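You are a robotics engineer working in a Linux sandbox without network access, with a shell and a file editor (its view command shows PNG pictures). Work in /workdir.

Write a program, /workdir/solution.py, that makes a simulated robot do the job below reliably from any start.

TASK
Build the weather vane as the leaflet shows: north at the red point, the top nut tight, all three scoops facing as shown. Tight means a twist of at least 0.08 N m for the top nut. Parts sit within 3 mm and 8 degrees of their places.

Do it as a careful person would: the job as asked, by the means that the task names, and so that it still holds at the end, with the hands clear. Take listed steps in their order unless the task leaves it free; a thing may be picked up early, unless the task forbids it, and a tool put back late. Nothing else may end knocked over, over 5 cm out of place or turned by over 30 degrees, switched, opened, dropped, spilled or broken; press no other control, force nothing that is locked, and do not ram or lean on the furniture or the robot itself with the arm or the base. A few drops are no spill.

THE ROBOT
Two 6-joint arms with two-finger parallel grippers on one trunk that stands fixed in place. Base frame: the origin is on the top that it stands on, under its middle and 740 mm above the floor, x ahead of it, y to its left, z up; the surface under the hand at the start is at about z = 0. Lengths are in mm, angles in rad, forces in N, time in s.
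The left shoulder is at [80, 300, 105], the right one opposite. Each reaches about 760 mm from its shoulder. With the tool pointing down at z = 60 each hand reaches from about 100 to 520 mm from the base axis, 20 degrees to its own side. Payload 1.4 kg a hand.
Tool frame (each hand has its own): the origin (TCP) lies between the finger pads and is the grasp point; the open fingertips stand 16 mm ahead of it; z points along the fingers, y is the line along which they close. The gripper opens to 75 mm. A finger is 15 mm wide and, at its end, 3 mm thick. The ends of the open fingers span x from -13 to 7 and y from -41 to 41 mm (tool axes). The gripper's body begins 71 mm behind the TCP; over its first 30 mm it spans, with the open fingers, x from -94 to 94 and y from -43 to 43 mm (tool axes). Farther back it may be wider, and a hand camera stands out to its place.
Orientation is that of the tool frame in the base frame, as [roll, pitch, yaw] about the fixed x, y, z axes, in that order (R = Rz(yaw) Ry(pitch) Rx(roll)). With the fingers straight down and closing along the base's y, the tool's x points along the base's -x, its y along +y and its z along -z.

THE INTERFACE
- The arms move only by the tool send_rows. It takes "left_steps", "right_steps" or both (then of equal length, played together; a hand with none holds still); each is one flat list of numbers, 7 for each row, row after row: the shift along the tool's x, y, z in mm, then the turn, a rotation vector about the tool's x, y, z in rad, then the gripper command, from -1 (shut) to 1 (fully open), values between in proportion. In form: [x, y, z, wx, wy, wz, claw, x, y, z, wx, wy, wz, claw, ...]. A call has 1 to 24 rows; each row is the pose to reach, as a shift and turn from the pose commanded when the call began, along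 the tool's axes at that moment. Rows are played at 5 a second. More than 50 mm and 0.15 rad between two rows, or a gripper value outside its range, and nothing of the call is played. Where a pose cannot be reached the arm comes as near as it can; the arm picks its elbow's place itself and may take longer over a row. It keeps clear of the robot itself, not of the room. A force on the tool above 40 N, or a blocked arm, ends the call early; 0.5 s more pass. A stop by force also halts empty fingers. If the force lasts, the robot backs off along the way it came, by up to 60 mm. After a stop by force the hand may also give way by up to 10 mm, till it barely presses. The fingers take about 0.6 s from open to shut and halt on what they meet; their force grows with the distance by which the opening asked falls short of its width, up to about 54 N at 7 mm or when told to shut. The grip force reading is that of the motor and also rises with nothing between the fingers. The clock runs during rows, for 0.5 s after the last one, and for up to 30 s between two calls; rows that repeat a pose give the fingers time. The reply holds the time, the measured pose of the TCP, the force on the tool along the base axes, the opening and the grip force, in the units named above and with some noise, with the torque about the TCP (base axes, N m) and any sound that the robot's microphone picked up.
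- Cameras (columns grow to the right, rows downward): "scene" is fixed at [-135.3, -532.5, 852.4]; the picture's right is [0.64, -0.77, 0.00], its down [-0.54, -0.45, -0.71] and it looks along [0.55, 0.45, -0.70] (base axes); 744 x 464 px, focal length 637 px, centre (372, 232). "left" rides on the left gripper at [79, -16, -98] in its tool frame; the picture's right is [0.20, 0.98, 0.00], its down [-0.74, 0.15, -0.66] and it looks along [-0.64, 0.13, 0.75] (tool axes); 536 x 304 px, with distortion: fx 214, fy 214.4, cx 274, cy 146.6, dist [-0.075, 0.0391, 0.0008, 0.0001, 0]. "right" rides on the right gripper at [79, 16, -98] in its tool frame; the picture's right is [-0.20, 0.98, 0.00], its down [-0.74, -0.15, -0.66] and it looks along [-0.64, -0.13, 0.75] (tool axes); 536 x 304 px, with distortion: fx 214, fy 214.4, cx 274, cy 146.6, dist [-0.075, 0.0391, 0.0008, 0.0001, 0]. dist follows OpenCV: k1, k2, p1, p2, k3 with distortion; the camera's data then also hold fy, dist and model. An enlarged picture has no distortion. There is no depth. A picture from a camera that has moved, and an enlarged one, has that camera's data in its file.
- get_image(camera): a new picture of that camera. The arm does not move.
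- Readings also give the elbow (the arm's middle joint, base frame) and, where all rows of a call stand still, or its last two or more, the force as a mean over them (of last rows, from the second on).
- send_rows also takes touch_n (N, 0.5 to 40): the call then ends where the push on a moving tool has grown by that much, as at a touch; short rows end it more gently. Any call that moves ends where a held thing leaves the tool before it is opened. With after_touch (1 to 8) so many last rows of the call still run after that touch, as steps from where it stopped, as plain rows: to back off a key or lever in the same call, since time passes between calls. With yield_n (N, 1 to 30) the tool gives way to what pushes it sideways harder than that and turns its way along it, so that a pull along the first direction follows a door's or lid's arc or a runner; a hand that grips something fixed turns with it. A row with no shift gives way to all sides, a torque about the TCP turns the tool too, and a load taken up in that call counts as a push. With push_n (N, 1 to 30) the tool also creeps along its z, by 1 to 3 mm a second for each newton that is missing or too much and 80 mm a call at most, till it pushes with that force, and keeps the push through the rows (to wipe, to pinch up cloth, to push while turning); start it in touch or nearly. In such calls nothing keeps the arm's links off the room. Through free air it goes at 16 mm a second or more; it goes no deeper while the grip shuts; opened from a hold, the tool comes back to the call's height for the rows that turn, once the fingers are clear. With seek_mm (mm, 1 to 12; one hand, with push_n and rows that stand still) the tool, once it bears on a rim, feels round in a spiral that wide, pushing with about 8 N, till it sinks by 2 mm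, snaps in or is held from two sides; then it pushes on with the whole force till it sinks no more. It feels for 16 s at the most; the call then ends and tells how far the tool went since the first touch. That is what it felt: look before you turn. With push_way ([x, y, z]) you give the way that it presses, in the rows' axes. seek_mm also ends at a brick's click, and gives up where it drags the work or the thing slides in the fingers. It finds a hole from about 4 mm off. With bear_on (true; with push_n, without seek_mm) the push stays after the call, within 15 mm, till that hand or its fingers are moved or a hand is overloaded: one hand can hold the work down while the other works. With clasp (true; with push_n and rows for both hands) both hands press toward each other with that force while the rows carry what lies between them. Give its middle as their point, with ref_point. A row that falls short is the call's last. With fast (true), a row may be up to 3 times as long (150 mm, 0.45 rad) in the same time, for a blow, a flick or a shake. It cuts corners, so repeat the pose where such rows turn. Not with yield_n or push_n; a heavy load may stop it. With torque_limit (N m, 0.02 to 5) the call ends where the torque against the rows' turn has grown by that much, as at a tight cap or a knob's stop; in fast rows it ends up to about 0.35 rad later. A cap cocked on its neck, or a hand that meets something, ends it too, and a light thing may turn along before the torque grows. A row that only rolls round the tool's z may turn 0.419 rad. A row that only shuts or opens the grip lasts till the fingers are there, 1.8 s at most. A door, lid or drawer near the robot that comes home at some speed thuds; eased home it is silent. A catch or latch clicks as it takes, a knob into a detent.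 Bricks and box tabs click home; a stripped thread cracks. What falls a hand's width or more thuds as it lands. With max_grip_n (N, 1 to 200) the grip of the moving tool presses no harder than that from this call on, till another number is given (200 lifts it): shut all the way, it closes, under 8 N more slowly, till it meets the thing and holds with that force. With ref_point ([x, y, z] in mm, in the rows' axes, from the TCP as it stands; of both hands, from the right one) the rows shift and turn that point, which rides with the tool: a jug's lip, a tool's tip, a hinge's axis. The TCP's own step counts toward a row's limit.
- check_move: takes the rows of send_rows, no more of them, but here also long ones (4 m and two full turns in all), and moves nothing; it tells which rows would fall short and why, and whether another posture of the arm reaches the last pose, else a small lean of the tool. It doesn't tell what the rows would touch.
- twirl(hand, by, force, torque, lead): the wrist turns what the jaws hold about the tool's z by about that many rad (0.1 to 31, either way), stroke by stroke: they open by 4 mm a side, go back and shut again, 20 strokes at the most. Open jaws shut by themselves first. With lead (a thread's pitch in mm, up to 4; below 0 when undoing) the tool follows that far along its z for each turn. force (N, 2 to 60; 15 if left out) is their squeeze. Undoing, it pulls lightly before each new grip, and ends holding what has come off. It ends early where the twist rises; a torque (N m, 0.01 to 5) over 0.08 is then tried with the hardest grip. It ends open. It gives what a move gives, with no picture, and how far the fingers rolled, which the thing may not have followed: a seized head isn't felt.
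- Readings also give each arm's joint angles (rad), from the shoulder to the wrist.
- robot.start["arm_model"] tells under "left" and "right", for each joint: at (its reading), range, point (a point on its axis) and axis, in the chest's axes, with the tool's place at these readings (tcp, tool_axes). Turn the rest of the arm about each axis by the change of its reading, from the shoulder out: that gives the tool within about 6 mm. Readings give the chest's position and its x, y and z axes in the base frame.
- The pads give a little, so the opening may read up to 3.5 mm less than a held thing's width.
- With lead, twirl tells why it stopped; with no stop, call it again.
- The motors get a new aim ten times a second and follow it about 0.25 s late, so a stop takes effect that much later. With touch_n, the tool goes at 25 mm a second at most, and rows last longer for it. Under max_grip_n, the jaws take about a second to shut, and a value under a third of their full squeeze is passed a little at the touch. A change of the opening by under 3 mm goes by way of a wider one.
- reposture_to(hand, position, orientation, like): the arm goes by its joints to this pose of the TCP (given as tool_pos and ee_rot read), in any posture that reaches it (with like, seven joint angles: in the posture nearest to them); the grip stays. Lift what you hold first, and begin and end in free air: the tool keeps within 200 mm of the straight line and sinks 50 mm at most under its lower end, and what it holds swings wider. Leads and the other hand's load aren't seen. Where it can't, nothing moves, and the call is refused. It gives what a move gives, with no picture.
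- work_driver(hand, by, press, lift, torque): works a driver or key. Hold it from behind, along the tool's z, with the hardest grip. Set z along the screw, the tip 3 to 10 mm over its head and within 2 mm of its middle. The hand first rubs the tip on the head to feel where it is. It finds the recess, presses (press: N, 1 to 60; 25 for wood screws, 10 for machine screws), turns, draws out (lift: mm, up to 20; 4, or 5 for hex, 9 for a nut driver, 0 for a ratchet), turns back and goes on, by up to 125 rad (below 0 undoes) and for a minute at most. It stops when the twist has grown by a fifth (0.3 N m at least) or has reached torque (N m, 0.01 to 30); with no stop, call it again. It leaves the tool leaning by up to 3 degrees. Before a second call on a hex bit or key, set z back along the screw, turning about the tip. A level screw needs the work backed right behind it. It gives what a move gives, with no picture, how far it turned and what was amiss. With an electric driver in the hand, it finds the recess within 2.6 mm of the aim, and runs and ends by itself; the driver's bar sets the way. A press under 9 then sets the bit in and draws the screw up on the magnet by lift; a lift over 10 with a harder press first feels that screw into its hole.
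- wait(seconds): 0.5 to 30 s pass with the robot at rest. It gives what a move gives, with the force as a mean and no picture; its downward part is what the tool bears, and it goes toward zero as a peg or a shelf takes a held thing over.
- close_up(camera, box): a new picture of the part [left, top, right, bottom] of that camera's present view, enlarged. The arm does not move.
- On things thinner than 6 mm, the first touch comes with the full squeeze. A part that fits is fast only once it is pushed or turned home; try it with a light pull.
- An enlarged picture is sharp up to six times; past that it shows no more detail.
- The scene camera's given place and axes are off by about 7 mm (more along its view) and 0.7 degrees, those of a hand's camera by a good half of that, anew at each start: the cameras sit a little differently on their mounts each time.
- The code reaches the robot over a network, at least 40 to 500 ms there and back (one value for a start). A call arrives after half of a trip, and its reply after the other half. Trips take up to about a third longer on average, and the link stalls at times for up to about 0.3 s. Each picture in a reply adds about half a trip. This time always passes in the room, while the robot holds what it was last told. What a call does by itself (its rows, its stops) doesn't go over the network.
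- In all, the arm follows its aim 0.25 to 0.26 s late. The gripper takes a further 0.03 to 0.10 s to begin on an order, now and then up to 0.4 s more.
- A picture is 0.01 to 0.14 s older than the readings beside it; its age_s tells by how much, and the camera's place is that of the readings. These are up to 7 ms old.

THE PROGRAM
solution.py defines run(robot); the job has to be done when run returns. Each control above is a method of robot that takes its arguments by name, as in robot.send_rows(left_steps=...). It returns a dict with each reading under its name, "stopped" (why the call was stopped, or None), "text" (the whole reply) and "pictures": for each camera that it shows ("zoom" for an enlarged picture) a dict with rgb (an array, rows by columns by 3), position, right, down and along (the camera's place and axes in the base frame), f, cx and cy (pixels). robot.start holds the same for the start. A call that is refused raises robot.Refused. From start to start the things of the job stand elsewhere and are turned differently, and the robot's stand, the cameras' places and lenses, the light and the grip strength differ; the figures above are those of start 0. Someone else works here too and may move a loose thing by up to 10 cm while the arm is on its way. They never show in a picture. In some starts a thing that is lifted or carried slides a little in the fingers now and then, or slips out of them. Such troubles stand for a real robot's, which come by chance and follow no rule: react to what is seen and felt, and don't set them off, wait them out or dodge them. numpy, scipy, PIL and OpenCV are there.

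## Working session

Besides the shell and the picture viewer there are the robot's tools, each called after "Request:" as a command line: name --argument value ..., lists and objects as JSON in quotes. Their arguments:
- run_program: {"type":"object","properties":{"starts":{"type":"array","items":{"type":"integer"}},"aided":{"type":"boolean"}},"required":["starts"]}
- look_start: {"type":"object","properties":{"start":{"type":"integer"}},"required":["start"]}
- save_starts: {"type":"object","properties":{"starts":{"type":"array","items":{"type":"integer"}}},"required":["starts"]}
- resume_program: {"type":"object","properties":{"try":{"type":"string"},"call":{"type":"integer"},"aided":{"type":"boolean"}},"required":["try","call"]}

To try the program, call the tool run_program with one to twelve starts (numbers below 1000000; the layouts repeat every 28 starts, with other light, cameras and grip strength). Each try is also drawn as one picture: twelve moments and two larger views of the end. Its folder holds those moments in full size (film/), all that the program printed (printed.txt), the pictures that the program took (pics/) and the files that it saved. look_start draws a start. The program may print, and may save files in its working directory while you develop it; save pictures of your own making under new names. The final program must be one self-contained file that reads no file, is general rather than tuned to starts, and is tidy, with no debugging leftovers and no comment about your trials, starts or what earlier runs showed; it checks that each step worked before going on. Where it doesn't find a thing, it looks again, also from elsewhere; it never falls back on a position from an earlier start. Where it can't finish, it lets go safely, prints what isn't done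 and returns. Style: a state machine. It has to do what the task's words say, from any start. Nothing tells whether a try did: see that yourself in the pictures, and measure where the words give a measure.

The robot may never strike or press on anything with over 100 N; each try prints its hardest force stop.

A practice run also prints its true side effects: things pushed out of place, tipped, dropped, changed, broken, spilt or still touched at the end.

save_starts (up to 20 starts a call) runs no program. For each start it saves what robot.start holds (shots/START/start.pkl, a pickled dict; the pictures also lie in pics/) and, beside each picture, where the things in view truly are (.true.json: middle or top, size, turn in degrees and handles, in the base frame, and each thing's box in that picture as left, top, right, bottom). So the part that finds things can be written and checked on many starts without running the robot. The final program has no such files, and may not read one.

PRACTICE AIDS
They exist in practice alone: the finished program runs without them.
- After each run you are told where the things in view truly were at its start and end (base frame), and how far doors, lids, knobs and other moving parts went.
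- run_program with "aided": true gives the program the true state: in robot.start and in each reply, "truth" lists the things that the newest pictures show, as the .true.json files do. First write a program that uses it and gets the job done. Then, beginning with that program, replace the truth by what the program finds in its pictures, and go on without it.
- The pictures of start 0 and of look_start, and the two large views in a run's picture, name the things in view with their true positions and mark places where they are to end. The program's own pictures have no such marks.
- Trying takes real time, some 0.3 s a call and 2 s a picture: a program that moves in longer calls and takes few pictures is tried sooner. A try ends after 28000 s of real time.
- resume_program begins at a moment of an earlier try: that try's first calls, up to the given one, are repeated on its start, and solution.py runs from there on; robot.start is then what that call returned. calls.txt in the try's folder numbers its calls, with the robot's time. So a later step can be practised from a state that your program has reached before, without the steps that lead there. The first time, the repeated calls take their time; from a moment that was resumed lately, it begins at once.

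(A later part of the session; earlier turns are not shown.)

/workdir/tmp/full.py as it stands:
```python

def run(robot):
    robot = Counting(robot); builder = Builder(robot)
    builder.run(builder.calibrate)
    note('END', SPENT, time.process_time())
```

Request:
run_program --starts '[28,30,34,35,36,40,45,53]' --aided true

```text
start 28: the program ran to its end; ended at 309 s after 153 calls; force stops 0; side effects: none; picture: runs/020_start28/film.png
truly, at the start (base frame, mm): north sign middle [465.0, 250.0, 38.0], turned -90.0 degrees; east sign middle [465.0, 390.0, 38.0], turned -90.0 degrees; south sign middle [465.0, 180.0, 38.0], turned -90.0 degrees; west sign middle [465.0, 320.0, 38.0], turned -90.0 degrees; mast sleeve middle [369.0, 196.0, 44.0], turned -12.0 degrees; wind arrow middle [186.0, 103.0, 34.0], turned 103.0 degrees; three-armed wheel middle [553.0, -355.0, 18.0], turned 7.0 degrees; wind scoop middle [317.0, -227.0, 19.0], turned 78.0 degrees; wind scoop middle [361.0, -262.0, 19.0], turned 117.0 degrees; wind scoop middle [402.0, -390.0, 19.0], turned 91.0 degrees; top nut middle [210.0, -149.0, 22.0], turned -34.0 degrees; tennis ball middle [357.0, 515.0, 33.0], turned 96.0 degrees; weather vane leaflet middle [661.0, 218.0, 133.0], turned -88.0 degrees; grey play board middle [360.0, 0.0, 16.0], turned -90.0 degrees; compass base middle [320.0, 0.0, 90.0], turned -90.0 degrees
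truly, at the end (base frame, mm): east sign middle [465.0, 390.0, 38.0], turned -90.0 degrees; south sign middle [258.0, 0.0, 51.0], turned -89.0 degrees; west sign middle [405.0, 99.0, 14.0], turned -150.0 degrees; mast sleeve middle [369.0, 196.0, 44.0], turned -12.0 degrees; wind arrow middle [186.0, 103.0, 34.0], turned 103.0 degrees; three-armed wheel middle [553.0, -355.0, 18.0], turned 7.0 degrees; wind scoop middle [317.0, -227.0, 19.0], turned 78.0 degrees; wind scoop middle [361.0, -262.0, 19.0], turned 117.0 degrees; wind scoop middle [402.0, -390.0, 19.0], turned 91.0 degrees; top nut middle [210.0, -149.0, 22.0], turned -34.0 degrees; tennis ball middle [357.0, 515.0, 33.0], turned 96.0 degrees; weather vane leaflet middle [661.0, 218.0, 133.0], turned -88.0 degrees
[129] Setback: the left arm was held up (stopped in row 16 (left hand): the held thing left the tool; the commanded pose is now the measured one).
[135] Setback: no grip is found for the west.
[137] Setback: no grip is found for the west.
[139] Setback: no grip is found for the west.
[141] Setback: no grip is found for the west.
[143] Setback: no grip is found for the west.
[145] Setback: no grip is found for the west.
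[147] Setback: no grip is found for the west.
[149] Setback: no grip is found for the west.
[151] Setback: no grip is found for the west.
[153] Not done: west, east, sleeve, arrow, wheel, nut, scoop, scoop, scoop, tightening the nut.

start 30: the program ran to its end; ended at 1055 s after 582 calls; force stops 0; side effects: none; picture: runs/020_start30/film.png
truly, at the start (base frame, mm): north sign middle [415.0, 250.0, 38.0], turned -90.0 degrees; east sign middle [415.0, 390.0, 38.0], turned -90.0 degrees; south sign middle [415.0, 180.0, 38.0], turned -90.0 degrees; west sign middle [415.0, 320.0, 38.0], turned -90.0 degrees; mast sleeve middle [459.0, 376.0, 44.0], turned 87.0 degrees; wind arrow middle [323.0, 329.0, 34.0], turned 132.0 degrees; three-armed wheel middle [246.0, -285.0, 21.0], turned -143.0 degrees; wind scoop middle [506.0, -281.0, 29.0], turned 143.0 degrees; wind scoop middle [446.0, -286.0, 20.0], turned 154.0 degrees; wind scoop middle [444.0, -418.0, 19.0], turned 125.0 degrees; top nut middle [398.0, -26.0, 22.0], turned -43.0 degrees; weather vane leaflet middle [612.0, 243.0, 133.0], turned -92.0 degrees; tennis ball middle [315.0, 524.0, 33.0], turned 78.0 degrees; grey play board middle [310.0, 0.0, 16.0], turned -90.0 degrees; compass base middle [270.0, 0.0, 90.0], turned -90.0 degrees
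truly, at the end (base frame, mm): north sign middle [332.0, 0.0, 51.0], turned -88.0 degrees; east sign middle [270.0, -62.0, 51.0], turned 180.0 degrees; south sign middle [208.0, 0.0, 51.0], turned -89.0 degrees; west sign middle [270.0, 62.0, 51.0], turned 0.0 degrees; mast sleeve middle [459.0, 376.0, 44.0], turned 87.0 degrees; wind arrow middle [323.0, 329.0, 34.0], turned 132.0 degrees; three-armed wheel middle [246.0, -285.0, 21.0], turned -143.0 degrees; wind scoop middle [506.0, -281.0, 29.0], turned 143.0 degrees; wind scoop middle [446.0, -286.0, 20.0], turned 154.0 degrees; wind scoop middle [444.0, -417.0, 19.0], turned 125.0 degrees; top nut middle [398.0, -26.0, 22.0], turned -43.0 degrees; tennis ball middle [315.0, 524.0, 33.0], turned 78.0 degrees; weather vane leaflet middle [612.0, 243.0, 133.0], turned -92.0 degrees
[245] Setback: the sleeve is not where it was.
[264] Setback: the sleeve is not found.
[270] Setback: no grip is found for the sleeve.
[347] Setback: the sleeve is not found.
[377] Setback: the fingers have missed the sleeve.
[408] Setback: the sleeve is not where it was.
[428] Setback: no grip is found for the sleeve.
[491] Setback: the sleeve is not found.
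[552] Setback: the sleeve is not found.
[580] Setback: the sleeve is not where it was.
[582] Not done: sleeve, arrow, wheel, nut, scoop, scoop, scoop, tightening the nut.

start 34: the program ran to its end; ended at 531 s after 273 calls; force stops 0; side effects: wind arrow is still touched; picture: runs/020_start34/film.png
truly, at the start (base frame, mm): north sign middle [465.0, 200.0, 38.0], turned -90.0 degrees; east sign middle [465.0, 340.0, 38.0], turned -90.0 degrees; south sign middle [465.0, 130.0, 38.0], turned -90.0 degrees; west sign middle [465.0, 270.0, 38.0], turned -90.0 degrees; mast sleeve middle [265.0, 236.0, 44.0], turned -148.0 degrees; wind arrow middle [246.0, 71.0, 34.0], turned 179.0 degrees; three-armed wheel middle [235.0, -375.0, 21.0], turned -76.0 degrees; wind scoop middle [494.0, -239.0, 19.0], turned -174.0 degrees; wind scoop middle [462.0, -330.0, 44.0], turned -90.0 degrees; wind scoop middle [544.0, -361.0, 29.0], turned 22.0 degrees; top nut middle [387.0, -274.0, 22.0], turned 36.0 degrees; tennis ball middle [337.0, 479.0, 33.0], turned 71.0 degrees; grey play board middle [360.0, -50.0, 16.0], turned -90.0 degrees; compass base middle [320.0, -50.0, 90.0], turned -90.0 degrees; weather vane leaflet middle [655.0, 157.0, 133.0], turned -89.0 degrees
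truly, at the end (base frame, mm): north sign middle [382.0, -50.0, 51.0], turned -89.0 degrees; east sign middle [320.0, -112.0, 51.0], turned 180.0 degrees; south sign middle [258.0, -50.0, 51.0], turned -90.0 degrees; west sign middle [320.0, 12.0, 51.0], turned 0.0 degrees; mast sleeve middle [320.0, -50.0, 61.0], turned -179.0 degrees; wind arrow middle [253.0, 76.0, 209.0], turned 152.0 degrees; three-armed wheel middle [235.0, -375.0, 21.0], turned -76.0 degrees; wind scoop middle [495.0, -239.0, 19.0], turned -175.0 degrees; wind scoop middle [462.0, -330.0, 44.0], turned -90.0 degrees; wind scoop middle [544.0, -361.0, 29.0], turned 22.0 degrees; top nut middle [387.0, -274.0, 22.0], turned 36.0 degrees; compass base middle [320.0, -50.0, 90.0], turned -90.0 degrees; grey play board middle [360.0, -50.0, 16.0], turned -90.0 degrees; weather vane leaflet middle [655.0, 157.0, 133.0], turned -89.0 degrees
[254] Setback: no free spot to lay the arrow on.
[256] Setback: no free spot to lay the arrow on.
[258] Setback: no free spot to lay the arrow on.
[260] Setback: no free spot to lay the arrow on.
[262] Setback: no free spot to lay the arrow on.
[264] Setback: no free spot to lay the arrow on.
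[266] Setback: no free spot to lay the arrow on.
[268] Setback: no free spot to lay the arrow on.
[270] Setback: no free spot to lay the arrow on.
[272] Setback: no free spot to lay the arrow on.
[272] Setback: no free spot to lay the arrow on.
[273] Not done: arrow, wheel, nut, scoop, scoop, scoop, tightening the nut.

start 35: the program ran to its end; ended at 1301 s after 604 calls; force stops 0; side effects: none; picture: runs/020_start35/film.png
truly, at the start (base frame, mm): north sign middle [415.0, 400.0, 38.0], turned -90.0 degrees; east sign middle [415.0, 540.0, 38.0], turned -90.0 degrees; south sign middle [415.0, 330.0, 38.0], turned -90.0 degrees; west sign middle [415.0, 470.0, 38.0], turned -90.0 degrees; mast sleeve middle [321.0, 313.0, 44.0], turned 110.0 degrees; wind arrow middle [229.0, 430.0, 34.0], turned 61.0 degrees; three-armed wheel middle [484.0, -7.0, 21.0], turned -106.0 degrees; wind scoop middle [271.0, -51.0, 19.0], turned 8.0 degrees; wind scoop middle [438.0, -139.0, 25.0], turned 131.0 degrees; wind scoop middle [500.0, -156.0, 29.0], turned -88.0 degrees; top nut middle [150.0, -113.0, 22.0], turned -46.0 degrees; tennis ball middle [301.0, 674.0, 33.0], turned 110.0 degrees; compass base middle [270.0, 150.0, 90.0], turned -90.0 degrees; grey play board middle [310.0, 150.0, 16.0], turned -90.0 degrees; weather vane leaflet middle [608.0, 371.0, 133.0], turned -88.0 degrees
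truly, at the end (base frame, mm): north sign middle [332.0, 150.0, 51.0], turned 91.0 degrees; east sign middle [270.0, 88.0, 51.0], turned 180.0 degrees; south sign middle [208.0, 151.0, 51.0], turned 89.0 degrees; west sign middle [270.0, 212.0, 51.0], turned -180.0 degrees; mast sleeve middle [270.0, 150.0, 60.0], turned 31.0 degrees; wind arrow middle [271.0, 149.0, 115.0], turned -45.0 degrees; three-armed wheel middle [256.0, 149.0, 148.0], turned -176.0 degrees; wind scoop middle [204.0, 148.0, 171.0], turned -176.0 degrees; wind scoop middle [302.0, 208.0, 171.0], turned 66.0 degrees; wind scoop middle [284.0, -177.0, 21.0], turned -60.0 degrees; top nut middle [270.0, 150.0, 170.0], turned 1.0 degrees; tennis ball middle [301.0, 674.0, 33.0], turned 110.0 degrees; weather vane leaflet middle [608.0, 371.0, 133.0], turned -88.0 degrees; compass base middle [270.0, 150.0, 90.0], turned -90.0 degrees; grey play board middle [310.0, 150.0, 16.0], turned -90.0 degrees
[99] Setback: the south does not go in.
[525] Setback: no grip is found for the scoop.
[570] Setback: no grip is found for the scoop.
[574] Setback: no grip is found for the scoop.
[578] Setback: no grip is found for the scoop.
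[582] Setback: no grip is found for the scoop.
[586] Setback: no grip is found for the scoop.
[590] Setback: no grip is found for the scoop.
[594] Setback: no grip is found for the scoop.
[598] Setback: no grip is found for the scoop.
[602] Setback: no grip is found for the scoop.
[604] Not done: scoop.

start 36: the program ran to its end; ended at 1353 s after 639 calls; force stops 0; side effects: none; picture: runs/020_start36/film.png
truly, at the start (base frame, mm): north sign middle [465.0, 200.0, 38.0], turned -90.0 degrees; east sign middle [465.0, 340.0, 38.0], turned -90.0 degrees; south sign middle [465.0, 130.0, 38.0], turned -90.0 degrees; west sign middle [465.0, 270.0, 38.0], turned -90.0 degrees; mast sleeve middle [141.0, -111.0, 9.0], turned 91.0 degrees; wind arrow middle [291.0, 65.0, 34.0], turned 9.0 degrees; three-armed wheel middle [287.0, -423.0, 21.0], turned -162.0 degrees; wind scoop middle [341.0, -255.0, 19.0], turned 150.0 degrees; wind scoop middle [491.0, -305.0, 25.0], turned 110.0 degrees; wind scoop middle [520.0, -488.0, 19.0], turned -48.0 degrees; top nut middle [212.0, -232.0, 22.0], turned -43.0 degrees; tennis ball middle [354.0, 463.0, 33.0], turned 95.0 degrees; weather vane leaflet middle [662.0, 101.0, 133.0], turned -88.0 degrees; grey play board middle [360.0, -50.0, 16.0], turned -90.0 degrees; compass base middle [320.0, -50.0, 90.0], turned -90.0 degrees
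truly, at the end (base frame, mm): north sign middle [381.0, -51.0, 51.0], turned -91.0 degrees; east sign middle [318.0, -112.0, 51.0], turned 179.0 degrees; south sign middle [257.0, -48.0, 51.0], turned -91.0 degrees; west sign middle [321.0, 12.0, 51.0], turned -1.0 degrees; mast sleeve middle [319.0, -50.0, 60.0], turned 91.0 degrees; wind arrow middle [320.0, -50.0, 115.0], turned -38.0 degrees; three-armed wheel middle [305.0, -48.0, 148.0], turned 172.0 degrees; wind scoop middle [363.0, 0.0, 171.0], turned 52.0 degrees; wind scoop middle [342.0, -112.0, 171.0], turned -68.0 degrees; wind scoop middle [255.0, -38.0, 171.0], turned 172.0 degrees; top nut middle [320.0, -50.0, 170.0], turned 0.0 degrees; tennis ball middle [354.0, 463.0, 33.0], turned 95.0 degrees
[235] Setback: no free spot to lay the arrow on.
[237] Setback: no free spot to lay the arrow on.
[239] Setback: no free spot to lay the arrow on.
[241] Setback: no free spot to lay the arrow on.
[243] Setback: no free spot to lay the arrow on.
[245] Setback: no free spot to lay the arrow on.
[439] Setback: the nut does not come tight.
[639] The weather vane is built.

start 40: the program ran to its end; ended at 1768 s after 785 calls; force stops 0; side effects: none; picture: runs/020_start40/film.png
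truly, at the start (base frame, mm): north sign middle [465.0, 250.0, 38.0], turned -90.0 degrees; east sign middle [465.0, 390.0, 38.0], turned -90.0 degrees; south sign middle [465.0, 180.0, 38.0], turned -90.0 degrees; west sign middle [465.0, 320.0, 38.0], turned -90.0 degrees; mast sleeve middle [515.0, 266.0, 44.0], turned 13.0 degrees; wind arrow middle [329.0, 371.0, 34.0], turned -179.0 degrees; three-armed wheel middle [299.0, -335.0, 21.0], turned 46.0 degrees; wind scoop middle [565.0, -68.0, 9.0], turned 76.0 degrees; wind scoop middle [556.0, -260.0, 29.0], turned 140.0 degrees; wind scoop middle [488.0, -340.0, 25.0], turned 75.0 degrees; top nut middle [332.0, -172.0, 22.0], turned -14.0 degrees; tennis ball middle [366.0, 521.0, 33.0], turned 94.0 degrees; weather vane leaflet middle [651.0, 190.0, 133.0], turned -91.0 degrees; grey play board middle [360.0, 0.0, 16.0], turned -90.0 degrees; compass base middle [320.0, 0.0, 90.0], turned -90.0 degrees
truly, at the end (base frame, mm): north sign middle [382.0, 2.0, 51.0], turned -89.0 degrees; east sign middle [321.0, -61.0, 51.0], turned -180.0 degrees; south sign middle [258.0, 1.0, 51.0], turned -89.0 degrees; west sign middle [319.0, 63.0, 51.0], turned -179.0 degrees; mast sleeve middle [320.0, 2.0, 60.0], turned -42.0 degrees; wind arrow middle [320.0, 2.0, 115.0], turned 110.0 degrees; three-armed wheel middle [330.0, -11.0, 148.0], turned -54.0 degrees; wind scoop middle [208.0, 107.0, 21.0], turned 98.0 degrees; wind scoop middle [350.0, 60.0, 171.0], turned 66.0 degrees; wind scoop middle [357.0, -54.0, 171.0], turned -54.0 degrees; top nut middle [320.0, 1.0, 170.0], turned 12.0 degrees; tennis ball middle [366.0, 521.0, 33.0], turned 94.0 degrees; weather vane leaflet middle [651.0, 190.0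, 133.0], turned -91.0 degrees
[502] Setback: the right arm was held up (None).
[503] Setback: the right arm was held up (None).
[526] Setback: the right arm was held up (None).
[573] Setback: the scoop is not found.
[597] Setback: the scoop does not go in.
[686] Setback: the scoop is not found.
[755] Setback: the scoop is not seen at its place.
[763] Setback: no grip is found for the scoop.
[767] Setback: no grip is found for the scoop.
[771] Setback: no grip is found for the scoop.
[775] Setback: no grip is found for the scoop.
[779] Setback: no grip is found for the scoop.
[783] Setback: no grip is found for the scoop.
[785] Not done: scoop.

start 45: the program ran to its end; ended at 681 s after 321 calls; force stops 0; side effects: none; picture: runs/020_start45/film.png
truly, at the start (base frame, mm): north sign middle [415.0, 400.0, 38.0], turned -90.0 degrees; east sign middle [415.0, 540.0, 38.0], turned -90.0 degrees; south sign middle [415.0, 330.0, 38.0], turned -90.0 degrees; west sign middle [415.0, 470.0, 38.0], turned -90.0 degrees; mast sleeve middle [250.0, -15.0, 44.0], turned 32.0 degrees; wind arrow middle [147.0, 364.0, 34.0], turned -94.0 degrees; three-armed wheel middle [245.0, -214.0, 21.0], turned -29.0 degrees; wind scoop middle [472.0, 27.0, 19.0], turned -151.0 degrees; wind scoop middle [468.0, -44.0, 19.0], turned -65.0 degrees; wind scoop middle [457.0, -160.0, 19.0], turned 144.0 degrees; top nut middle [163.0, 19.0, 22.0], turned -43.0 degrees; tennis ball middle [293.0, 668.0, 33.0], turned 100.0 degrees; compass base middle [270.0, 150.0, 90.0], turned -90.0 degrees; grey play board middle [310.0, 150.0, 16.0], turned -90.0 degrees; weather vane leaflet middle [601.0, 349.0, 133.0], turned -90.0 degrees
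truly, at the end (base frame, mm): north sign middle [332.0, 150.0, 51.0], turned 91.0 degrees; east sign middle [270.0, 88.0, 51.0], turned 179.0 degrees; south sign middle [208.0, 150.0, 51.0], turned 90.0 degrees; west sign middle [270.0, 212.0, 51.0], turned -180.0 degrees; mast sleeve middle [270.0, 151.0, 61.0], turned 46.0 degrees; wind arrow middle [147.0, 364.0, 34.0], turned -94.0 degrees; three-armed wheel middle [245.0, -214.0, 21.0], turned -29.0 degrees; wind scoop middle [472.0, 27.0, 19.0], turned -151.0 degrees; wind scoop middle [469.0, -44.0, 19.0], turned -65.0 degrees; wind scoop middle [457.0, -160.0, 19.0], turned 144.0 degrees; top nut middle [163.0, 19.0, 22.0], turned -43.0 degrees; tennis ball middle [293.0, 668.0, 33.0], turned 100.0 degrees; weather vane leaflet middle [601.0, 349.0, 133.0], turned -90.0 degrees; compass base middle [270.0, 150.0, 90.0], turned -90.0 degrees; grey play board middle [310.0, 150.0, 16.0], turned -90.0 degrees
[78] Setback: the south is not where it was.
[130] Setback: the north does not go in.
[243] Setback: the left arm was held up (out of reach).
[251] Setback: the right arm was held up (out of reach).
[261] Setback: the left arm was held up (out of reach).
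[271] Setback: the left arm was held up (out of reach).
[278] Setback: the right arm was held up (out of reach).
[288] Setback: the left arm was held up (out of reach).
[295] Setback: the right arm was held up (out of reach).
[300] Setback: the right arm was held up (out of reach).
[311] Setback: the left arm was held up (out of reach).
[319] Setback: the left arm was held up (out of reach).
[321] Not done: arrow, wheel, nut, scoop, scoop, scoop, tightening the nut.

start 53: the program ran to its end; ended at 1088 s after 564 calls; force stops 0; side effects: none; picture: runs/020_start53/film.png
truly, at the start (base frame, mm): north sign middle [465.0, 350.0, 38.0], turned -90.0 degrees; east sign middle [465.0, 490.0, 38.0], turned -90.0 degrees; south sign middle [465.0, 280.0, 38.0], turned -90.0 degrees; west sign middle [465.0, 420.0, 38.0], turned -90.0 degrees; mast sleeve middle [393.0, 551.0, 44.0], turned 82.0 degrees; wind arrow middle [165.0, 109.0, 23.0], turned 52.0 degrees; three-armed wheel middle [284.0, -251.0, 21.0], turned -164.0 degrees; wind scoop middle [343.0, -58.0, 19.0], turned -46.0 degrees; wind scoop middle [430.0, -120.0, 19.0], turned -168.0 degrees; wind scoop middle [437.0, -321.0, 19.0], turned -104.0 degrees; top nut middle [235.0, -26.0, 22.0], turned 144.0 degrees; tennis ball middle [360.0, 624.0, 33.0], turned 87.0 degrees; grey play board middle [360.0, 100.0, 16.0], turned -90.0 degrees; compass base middle [320.0, 100.0, 90.0], turned -90.0 degrees
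truly, at the end (base frame, mm): north sign middle [382.0, 100.0, 51.0], turned 90.0 degrees; east sign middle [320.0, 38.0, 51.0], turned 179.0 degrees; south sign middle [258.0, 100.0, 51.0], turned -90.0 degrees; west sign middle [320.0, 162.0, 51.0], turned 179.0 degrees; mast sleeve middle [393.0, 551.0, 44.0], turned 82.0 degrees; wind arrow middle [165.0, 109.0, 23.0], turned 53.0 degrees; three-armed wheel middle [284.0, -251.0, 21.0], turned -164.0 degrees; wind scoop middle [343.0, -58.0, 19.0], turned -46.0 degrees; wind scoop middle [430.0, -120.0, 19.0], turned -168.0 degrees; wind scoop middle [437.0, -321.0, 19.0], turned -104.0 degrees; top nut middle [235.0, -26.0, 22.0], turned 144.0 degrees; tennis ball middle [360.0, 624.0, 33.0], turned 87.0 degrees; weather vane leaflet middle [664.0, 312.0, 133.0], turned -91.0 degrees; compass base middle [320.0, 100.0, 90.0], turned -90.0 degrees; grey play board middle [360.0, 100.0, 16.0], turned -90.0 degrees
[246] Setback: no grip is found for the sleeve.
[248] Setback: no grip is found for the sleeve.
[276] Setback: the sleeve is not found.
[307] Setback: the sleeve is not found.
[341] Setback: the sleeve is not found.
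[406] Setback: the sleeve is not found.
[440] Setback: the sleeve is not found.
[532] Setback: the sleeve is not found.
[550] Setback: the fingers have missed the sleeve.
[562] Setback: the fingers have missed the sleeve.
[564] Not done: sleeve, arrow, wheel, nut, scoop, scoop, scoop, tightening the nut.
```

```bash
cd /workdir; wc -l src/*.py tmp/dev.py tmp/full.py; ls runs | tail -12
```

```text
   103 src/a_geom.py
   158 src/b_shape.py
    83 src/c_parts.py
   239 src/d_fit.py
   130 src/e_kin.py
   206 src/f_arm.py
   308 src/g_room.py
   129 src/h_cal.py
   263 src/i_find.py
   169 src/j_grip.py
   232 src/k_work.py
   276 src/l_hand.py
   248 src/m_states.py
    94 tmp/dev.py
     5 tmp/full.py
  2643 total
018_start78
018_start81
018_start82
019_start0
020_start28
020_start30
020_start34
020_start35
020_start36
020_start40
020_start45
020_start53
```

```bash
cd /workdir; cat src/a_geom.py src/b_shape.py src/c_parts.py
```

```text
"""Builds the weather vane of the leaflet with two arms.

Lengths are in mm and angles in rad. A pose is a 4 x 4 matrix.
"""
import collections
import functools
import itertools

import cv2
import numpy as np
from scipy.optimize import least_squares
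from scipy.spatial import ConvexHull, cKDTree
from scipy.spatial.transform import Rotation

X, Y, Z = np.eye(3)
DEG = np.pi / 180


# ---------------------------------------------------------------- poses

def rot(vector):
    return cv2.Rodrigues(np.asarray(vector, float))[0]


def rotvec(matrix):
    return Rotation.from_matrix(matrix[:3, :3]).as_rotvec()


def pose(position=(0, 0, 0), turn=np.eye(3)):
    out = np.eye(4)
    out[:3, :3] = turn
    out[:3, 3] = position
    return out


def inv(T):
    return pose(-T[:3, :3].T @ T[:3, 3], T[:3, :3].T)


def apply(T, points):
    return np.asarray(points, float) @ T[:3, :3].T + T[:3, 3]


def unit(v):
    v = np.asarray(v, float)
    return v / np.maximum(np.linalg.norm(v, axis=-1, keepdims=True), 1e-9)


def norm(v):
    return float(np.linalg.norm(v))


def wrap(angle, period=2 * np.pi):
    return (angle + period / 2) % period - period / 2


def azimuth(v):
    return float(np.arctan2(v[1], v[0]))


def angle_between(a, b):
    return float(np.arctan2(norm(np.cross(a, b)), np.dot(a, b)))


def swing(a, b):
    """The shortest rotation that takes direction a to direction b."""
    axis = np.cross(a, b)
    if norm(axis) < 1e-9:
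        axis = np.cross(a, X if abs(a[0]) < 0.9 else Y)
    return rot(unit(axis) * angle_between(a, b))


def shifted(T, shift):
    return pose(T[:3, 3] + shift, T[:3, :3])


def nudged(T, step):
    """T shifted by step[:3] and turned about its own origin by step[3:], along the outer axes."""
    return pose(T[:3, 3] + step[:3], rot(step[3:]) @ T[:3, :3])


def difference(T, origin):
    """The step that nudges origin onto T."""
    return np.r_[T[:3, 3] - origin[:3, 3], rotvec(T[:3, :3] @ origin[:3, :3].T)]


def turned_about(T, point, vector):
    R = rot(vector)
    return pose(point + R @ (T[:3, 3] - point), R @ T[:3, :3])


def upright(position, yaw=0.0):
    return pose(position, rot(Z * yaw))


def spin(yaw):
    return upright((0, 0, 0), yaw)


def stiffness(shift, turn):
    """Information matrix of a pose that is known to within these spreads."""
    return np.diag(1 / np.r_[np.ones(3) * shift, np.ones(3) * turn] ** 2)


# ---------------------------------------------------------------- shapes

def box(x, y, z):
    """Corners of a box; a number stands for a width about zero, a pair for two ends."""
    spans = [s if np.ndim(s) else (-s / 2, s / 2) for s in (x, y, z)]
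    return np.array(list(itertools.product(*spans)), float)


def ring(radius, z, count=32):
    a = np.arange(count) * 2 * np.pi / count
    return np.c_[radius * np.cos(a), radius * np.sin(a), np.full(count, z)]


def lathe(profile, count=32):
    return np.vstack([ring(r, z, count) for r, z in profile])


def frame(width, depth, z, centre=(0, 0)):
    corners = np.array([[-1, -1], [1, -1], [1, 1], [-1, 1]]) * [width / 2, depth / 2] + centre
    return np.c_[corners, np.full(4, z)]


def grid(length, width, count=5):
    spots = itertools.product(np.linspace(-0.5, 0.5, count), repeat=2)
    return np.array([(x * length, y * width, 0) for x, y in spots])


def spun(points, angle):
    return points @ rot(Z * angle).T


def thinned(points, grain):
    return points[np.unique(np.round(points / grain), axis=0, return_index=True)[1]]


class Block:
    """Convex solids, each given by its corners, of which only the room that they take matters."""

    def __init__(self, *solids):
        hulls = [ConvexHull(corners) for corners in solids]
        self.planes = [np.unique(hull.equations.round(6), axis=0) for hull in hulls]
        self.corners = [hull.points[hull.vertices] for hull in hulls]
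        self.balls = [(c.mean(0), np.linalg.norm(c - c.mean(0), axis=1).max()) for c in self.corners]
        low, high = np.vstack(self.corners).min(0), np.vstack(self.corners).max(0)
        self.middle, self.half = (low + high) / 2, (high - low) / 2

    def gap(self, points, within):
        return np.min([(points @ planes[:, :3].T + planes[:, 3]).max(-1) for planes in self.planes], 0)

    def hides(self, eye, points, margin=0.0):
        """Which points lie behind the solids, grown by margin, as seen from eye."""
        hidden = np.zeros(len(points), bool)
        rays = points - eye
        length = np.linalg.norm(rays, axis=1)
        rays = rays / length[:, None]
        for planes, (centre, radius) in zip(self.planes, self.balls):
            near = ~hidden & (np.sum((centre - eye) ** 2) - (rays @ (centre - eye)) ** 2 < (radius + margin + 1) ** 2)
            if near.any():
                slope = rays[near] @ planes[:, :3].T
                slope[np.abs(slope) < 1e-9] = 1e-9
                at = (margin - planes[:, 3] - planes[:, :3] @ eye) / slope
                enter = np.where(slope < 0, at, 0).max(1)
                leave = np.where(slope > 0, at, np.inf).min(1)
                hidden[near] = (enter < leave) & (enter < length[near])
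        return hidden


class Shape(Block):
    """A rigid thing made of convex solids and of closed lines drawn on them.

    solids: (corners, tone); lines: (corners, normal, tone). A line runs anticlockwise about
    its normal, and its tone is that of the area that it encloses.
    """

    def __init__(self, solids, lines=(), spacing=1.5, crease=50 * DEG):
        super().__init__(*(corners for corners, _ in solids))
        rows = []

        def sample(a, b, n1, n2, outward, sharp, tone):
            count = max(1, round(norm(b - a) / spacing))
            for t in (np.arange(count) + 0.5) / count:
                rows.append(np.r_[a + t * (b - a), (b - a) / count, n1, n2, outward, sharp, TONES.index(tone)])

        for corners, tone in solids:
            hull = ConvexHull(corners)
            normals = hull.equations[:, :3]
            for i, k in zip(*np.nonzero(hull.neighbors > np.arange(len(normals))[:, None])):
                n1, n2 = normals[i], normals[hull.neighbors[i, k]]
                if n1 @ n2 < 0.99999:
                    a, b = corners[np.delete(hull.simplices[i], k)]
                    sample(a, b, n1, n2, unit(n1 + n2), n1 @ n2 < np.cos(crease), tone)
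        for corners, normal, tone in lines:
            for a, b in zip(corners, np.roll(corners, -1, 0)):
                sample(a, b, normal, normal, unit(np.cross(b - a, normal)), 2, tone)
        rows = np.array(rows)
        self.points, self.along, self.n1, self.n2, self.outward = np.split(rows[:, :15], 5, 1)
        self.sharp, self.tone = rows[:, 15].astype(int), rows[:, 16].astype(int)

    def outline(self, eye):
        """Indices of the edge samples that face eye, and which of them part two tones."""
        rays = eye - self.points
        f1, f2 = np.sum(rays * self.n1, 1), np.sum(rays * self.n2, 1)
        rim = (f1 > 0) != (f2 > 0)
        square = np.minimum(f1, f2) > 0.12 * np.linalg.norm(rays, axis=1)
        index = np.nonzero(rim | (square & (self.sharp > 0)))[0]
        return index, (rim | (self.sharp == 2))[index]

    def skin(self):
        """Points all over the surface, about 2 mm apart."""
        patches = []
        for corners in self.corners:
            for a, b, c in corners[ConvexHull(corners).simplices]:
                count = int(max(norm(b - a), norm(c - a), norm(c - b)) / 1.5) + 1
                u, v = np.array(np.triu_indices(count + 1)) / count
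                patches.append(a + np.outer(u, b - a) + np.outer(1 - v, c - a))
        return thinned(np.vstack(patches), 2)

    def core(self):
        """Points well inside the solids."""
        return np.vstack([c.mean(0) + share * (c - c.mean(0)) for c in self.corners for share in (0.6, 0.8)])

    def tree(self):
        return cKDTree(self.skin)

    def filling(self):
        """Balls (x, y, z, radius) that stand for the shape when it is carried."""
        points = thinned(self.skin, 7)
        return np.c_[points, np.ones(len(points))]

    def gap(self, points, within):
        """Distance of points from the shape; where it is over within, a smaller one may be given."""
        gap = np.linalg.norm(np.maximum(np.abs(points - self.middle) - self.half, 0), axis=-1)
        near = gap < within
        if near.any():
            gap[near] = self.tree.query(points[near], eps=0.05)[0]
        return gap


# How a tone stands out from what lies round it, as weights of log red, green and blue.
CONTRAST = {
    'any': (0, 0, 0),
    'dark': (-0.33, -0.33, -0.33),
    'light': (0.33, 0.33, 0.33),
    'orange': (0.5, 0, -0.5),
    'red': (0.6, -0.6, 0),
    'blue': (-0.6, 0, 0.6),
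    'green': (-0.7, 0.7, 0),
    'yellow': (0.2, 0.3, -0.5),
    'wood': (0.9, 0, -0.9),
}
TONES = list(CONTRAST)
CONTRASTS = np.array(list(CONTRAST.values()), np.float32)


# ---------------------------------------------------------------- the kit

BOARD_TOP = 11.0
DISC_TOP, SOCKET_TOP, SOCKET_RING, SHOULDER, MAST_TOP = 17.0, 28.6, 62.0, 147.0, 158.0
WHEEL_RING, WHEEL_SOCKET_FLOOR, WHEEL_SOCKET_TOP = 66.0, 4.0, 18.0
STEM_BACK, STEM_END = -7.0, -38.0
RACK_X, RACK_FLOOR, RACK_TOP = 145.0, 4.0, 16.0


def base_shape():
    """The compass base; its origin lies on the board and its x points north."""
    solids = [(lathe([(78, 0), (80, 2), (80, DISC_TOP - 2), (79.4, DISC_TOP - 0.6), (78, DISC_TOP)], 96), 'any'),
              (lathe([(4, DISC_TOP), (4, SHOULDER - 1), (3.2, SHOULDER)], 20), 'any'),
              (lathe([(2.9, SHOULDER), (2.9, MAST_TOP - 1), (2, MAST_TOP)], 20), 'any')]
    lines, star = [], []
    for turn in np.arange(4) * np.pi / 2:
        socket = box((SOCKET_RING - 6.75, SOCKET_RING + 6.75), 23.4, (DISC_TOP, SOCKET_TOP))
        solids.append((spun(socket, turn), 'dark'))
        lines.append((spun(frame(5.4, 14.4, SOCKET_TOP, (SOCKET_RING, 0)), turn), Z, 'any'))
        star.append(spun(np.array([[51.3, 0, DISC_TOP], [11.8, 11.8, DISC_TOP]]), turn))
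    return Shape(solids, lines + [(np.vstack(star), Z, 'dark')], 2.5)


def sign_shape(tone):
    """A sign faces along x; its origin is the foot of its tab."""
    plate = np.vstack([box(5, 32.6, (12.7, 45.3)), box(3.6, 34, (12.7, 45.3)), box(3.6, 32.6, (12, 46))])
    return Shape([(plate, tone), (box(5, 12.2, (0, 12.5)), tone)])


def tube_shape(radius, height, tone, solids=(), lines=()):
    bores = [(ring(4.3, height), Z, 'dark'), (ring(4.3, 0)[::-1], -Z, 'dark')]
    return Shape([(lathe([(radius, 0), (radius, height)]), tone), *solids], [*bores, *lines])


def arrow_shape():
    def section(x, width, height):
        return box((x, x), width, (20.5 - height / 2, 20.5 + height / 2))

    shaft = np.vstack([section(-46, 4.5, 7.5), section(64, 4.5, 7.5)])
    head = np.vstack([section(63.2, 8.5, 25), section(90, 7.5, 0.5)])
    tail = np.vstack([section(-45, 3, 6.5), section(-60.7, 3, 34), section(-88.3, 3, 34)])
    return tube_shape(9.5, 45, 'dark', [(part, 'dark') for part in (shaft, head, tail)])


def wheel_shape():
    solids, lines = [], []
    for turn in np.arange(3) * 2 * np.pi / 3:
        solids.append((spun(box((11, WHEEL_RING - 7), 8, (0.5, 7.5)), turn), 'any'))
        solids.append((spun(box((WHEEL_RING - 7.4, WHEEL_RING + 7.4), 14.8, (0, WHEEL_SOCKET_TOP)), turn), 'any'))
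        lines.append((spun(frame(7.4, 7.4, WHEEL_SOCKET_TOP, (WHEEL_RING, 0)), turn), Z, 'dark'))
    return tube_shape(12, 20, 'any', solids, lines)


def nut_shape():
    body = lathe([(7, 0), (13, 3.5), (13, 17.3), (11.4, 19.1), (5.9, 22)])
    return Shape([(body, 'any')], [(ring(5.9, 22), Z, 'any'), (ring(3, 0)[::-1], -Z, 'any')], 1)


class Scoop(Shape):
    """A scoop opens along x and has its stem below; its origin is the middle of its rim."""

    def __init__(self):
        forward_turn = rot(Y * np.pi / 2).T
        cup = lathe([(20 * np.cos(a), -20 * np.sin(a)) for a in np.linspace(0, 1.45, 9)], 40) @ forward_turn
        stem = box((STEM_BACK - 3.2, STEM_BACK + 3.2), 6.4, (STEM_END, -17))
        rings = [(ring(radius, depth, 40) @ forward_turn, X, 'any') for radius, depth in ((18.5, 0), (7.2, -16.9))]
        super().__init__([(cup, 'orange'), (stem, 'orange')], rings, 1.0)

    def hides(self, eye, points, margin=0.0):
        """The inside of the cup is in sight through its mouth."""
        mouth = eye + (points - eye) * eye[0] / np.maximum(eye[0] - points[:, :1], 1e-6)
        inside = (eye[0] > 0) & (np.linalg.norm(points, axis=1) < 19.2) & (np.linalg.norm(mouth, axis=1) < 18)
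        return super().hides(eye, points, margin) & ~inside


BASE = base_shape()
SIGNS = ('south', 'north', 'west', 'east')
ORDER = (*SIGNS, 'sleeve', 'arrow', 'wheel', 'nut', 'scoop', 'scoop', 'scoop')
SHAPES = {'south': sign_shape('blue'), 'north': sign_shape('red'), 'west': sign_shape('green'),
          'east': sign_shape('yellow'), 'sleeve': tube_shape(9, 65, 'any'), 'arrow': arrow_shape(),
          'wheel': wheel_shape(), 'nut': nut_shape(), 'scoop': Scoop()}
```

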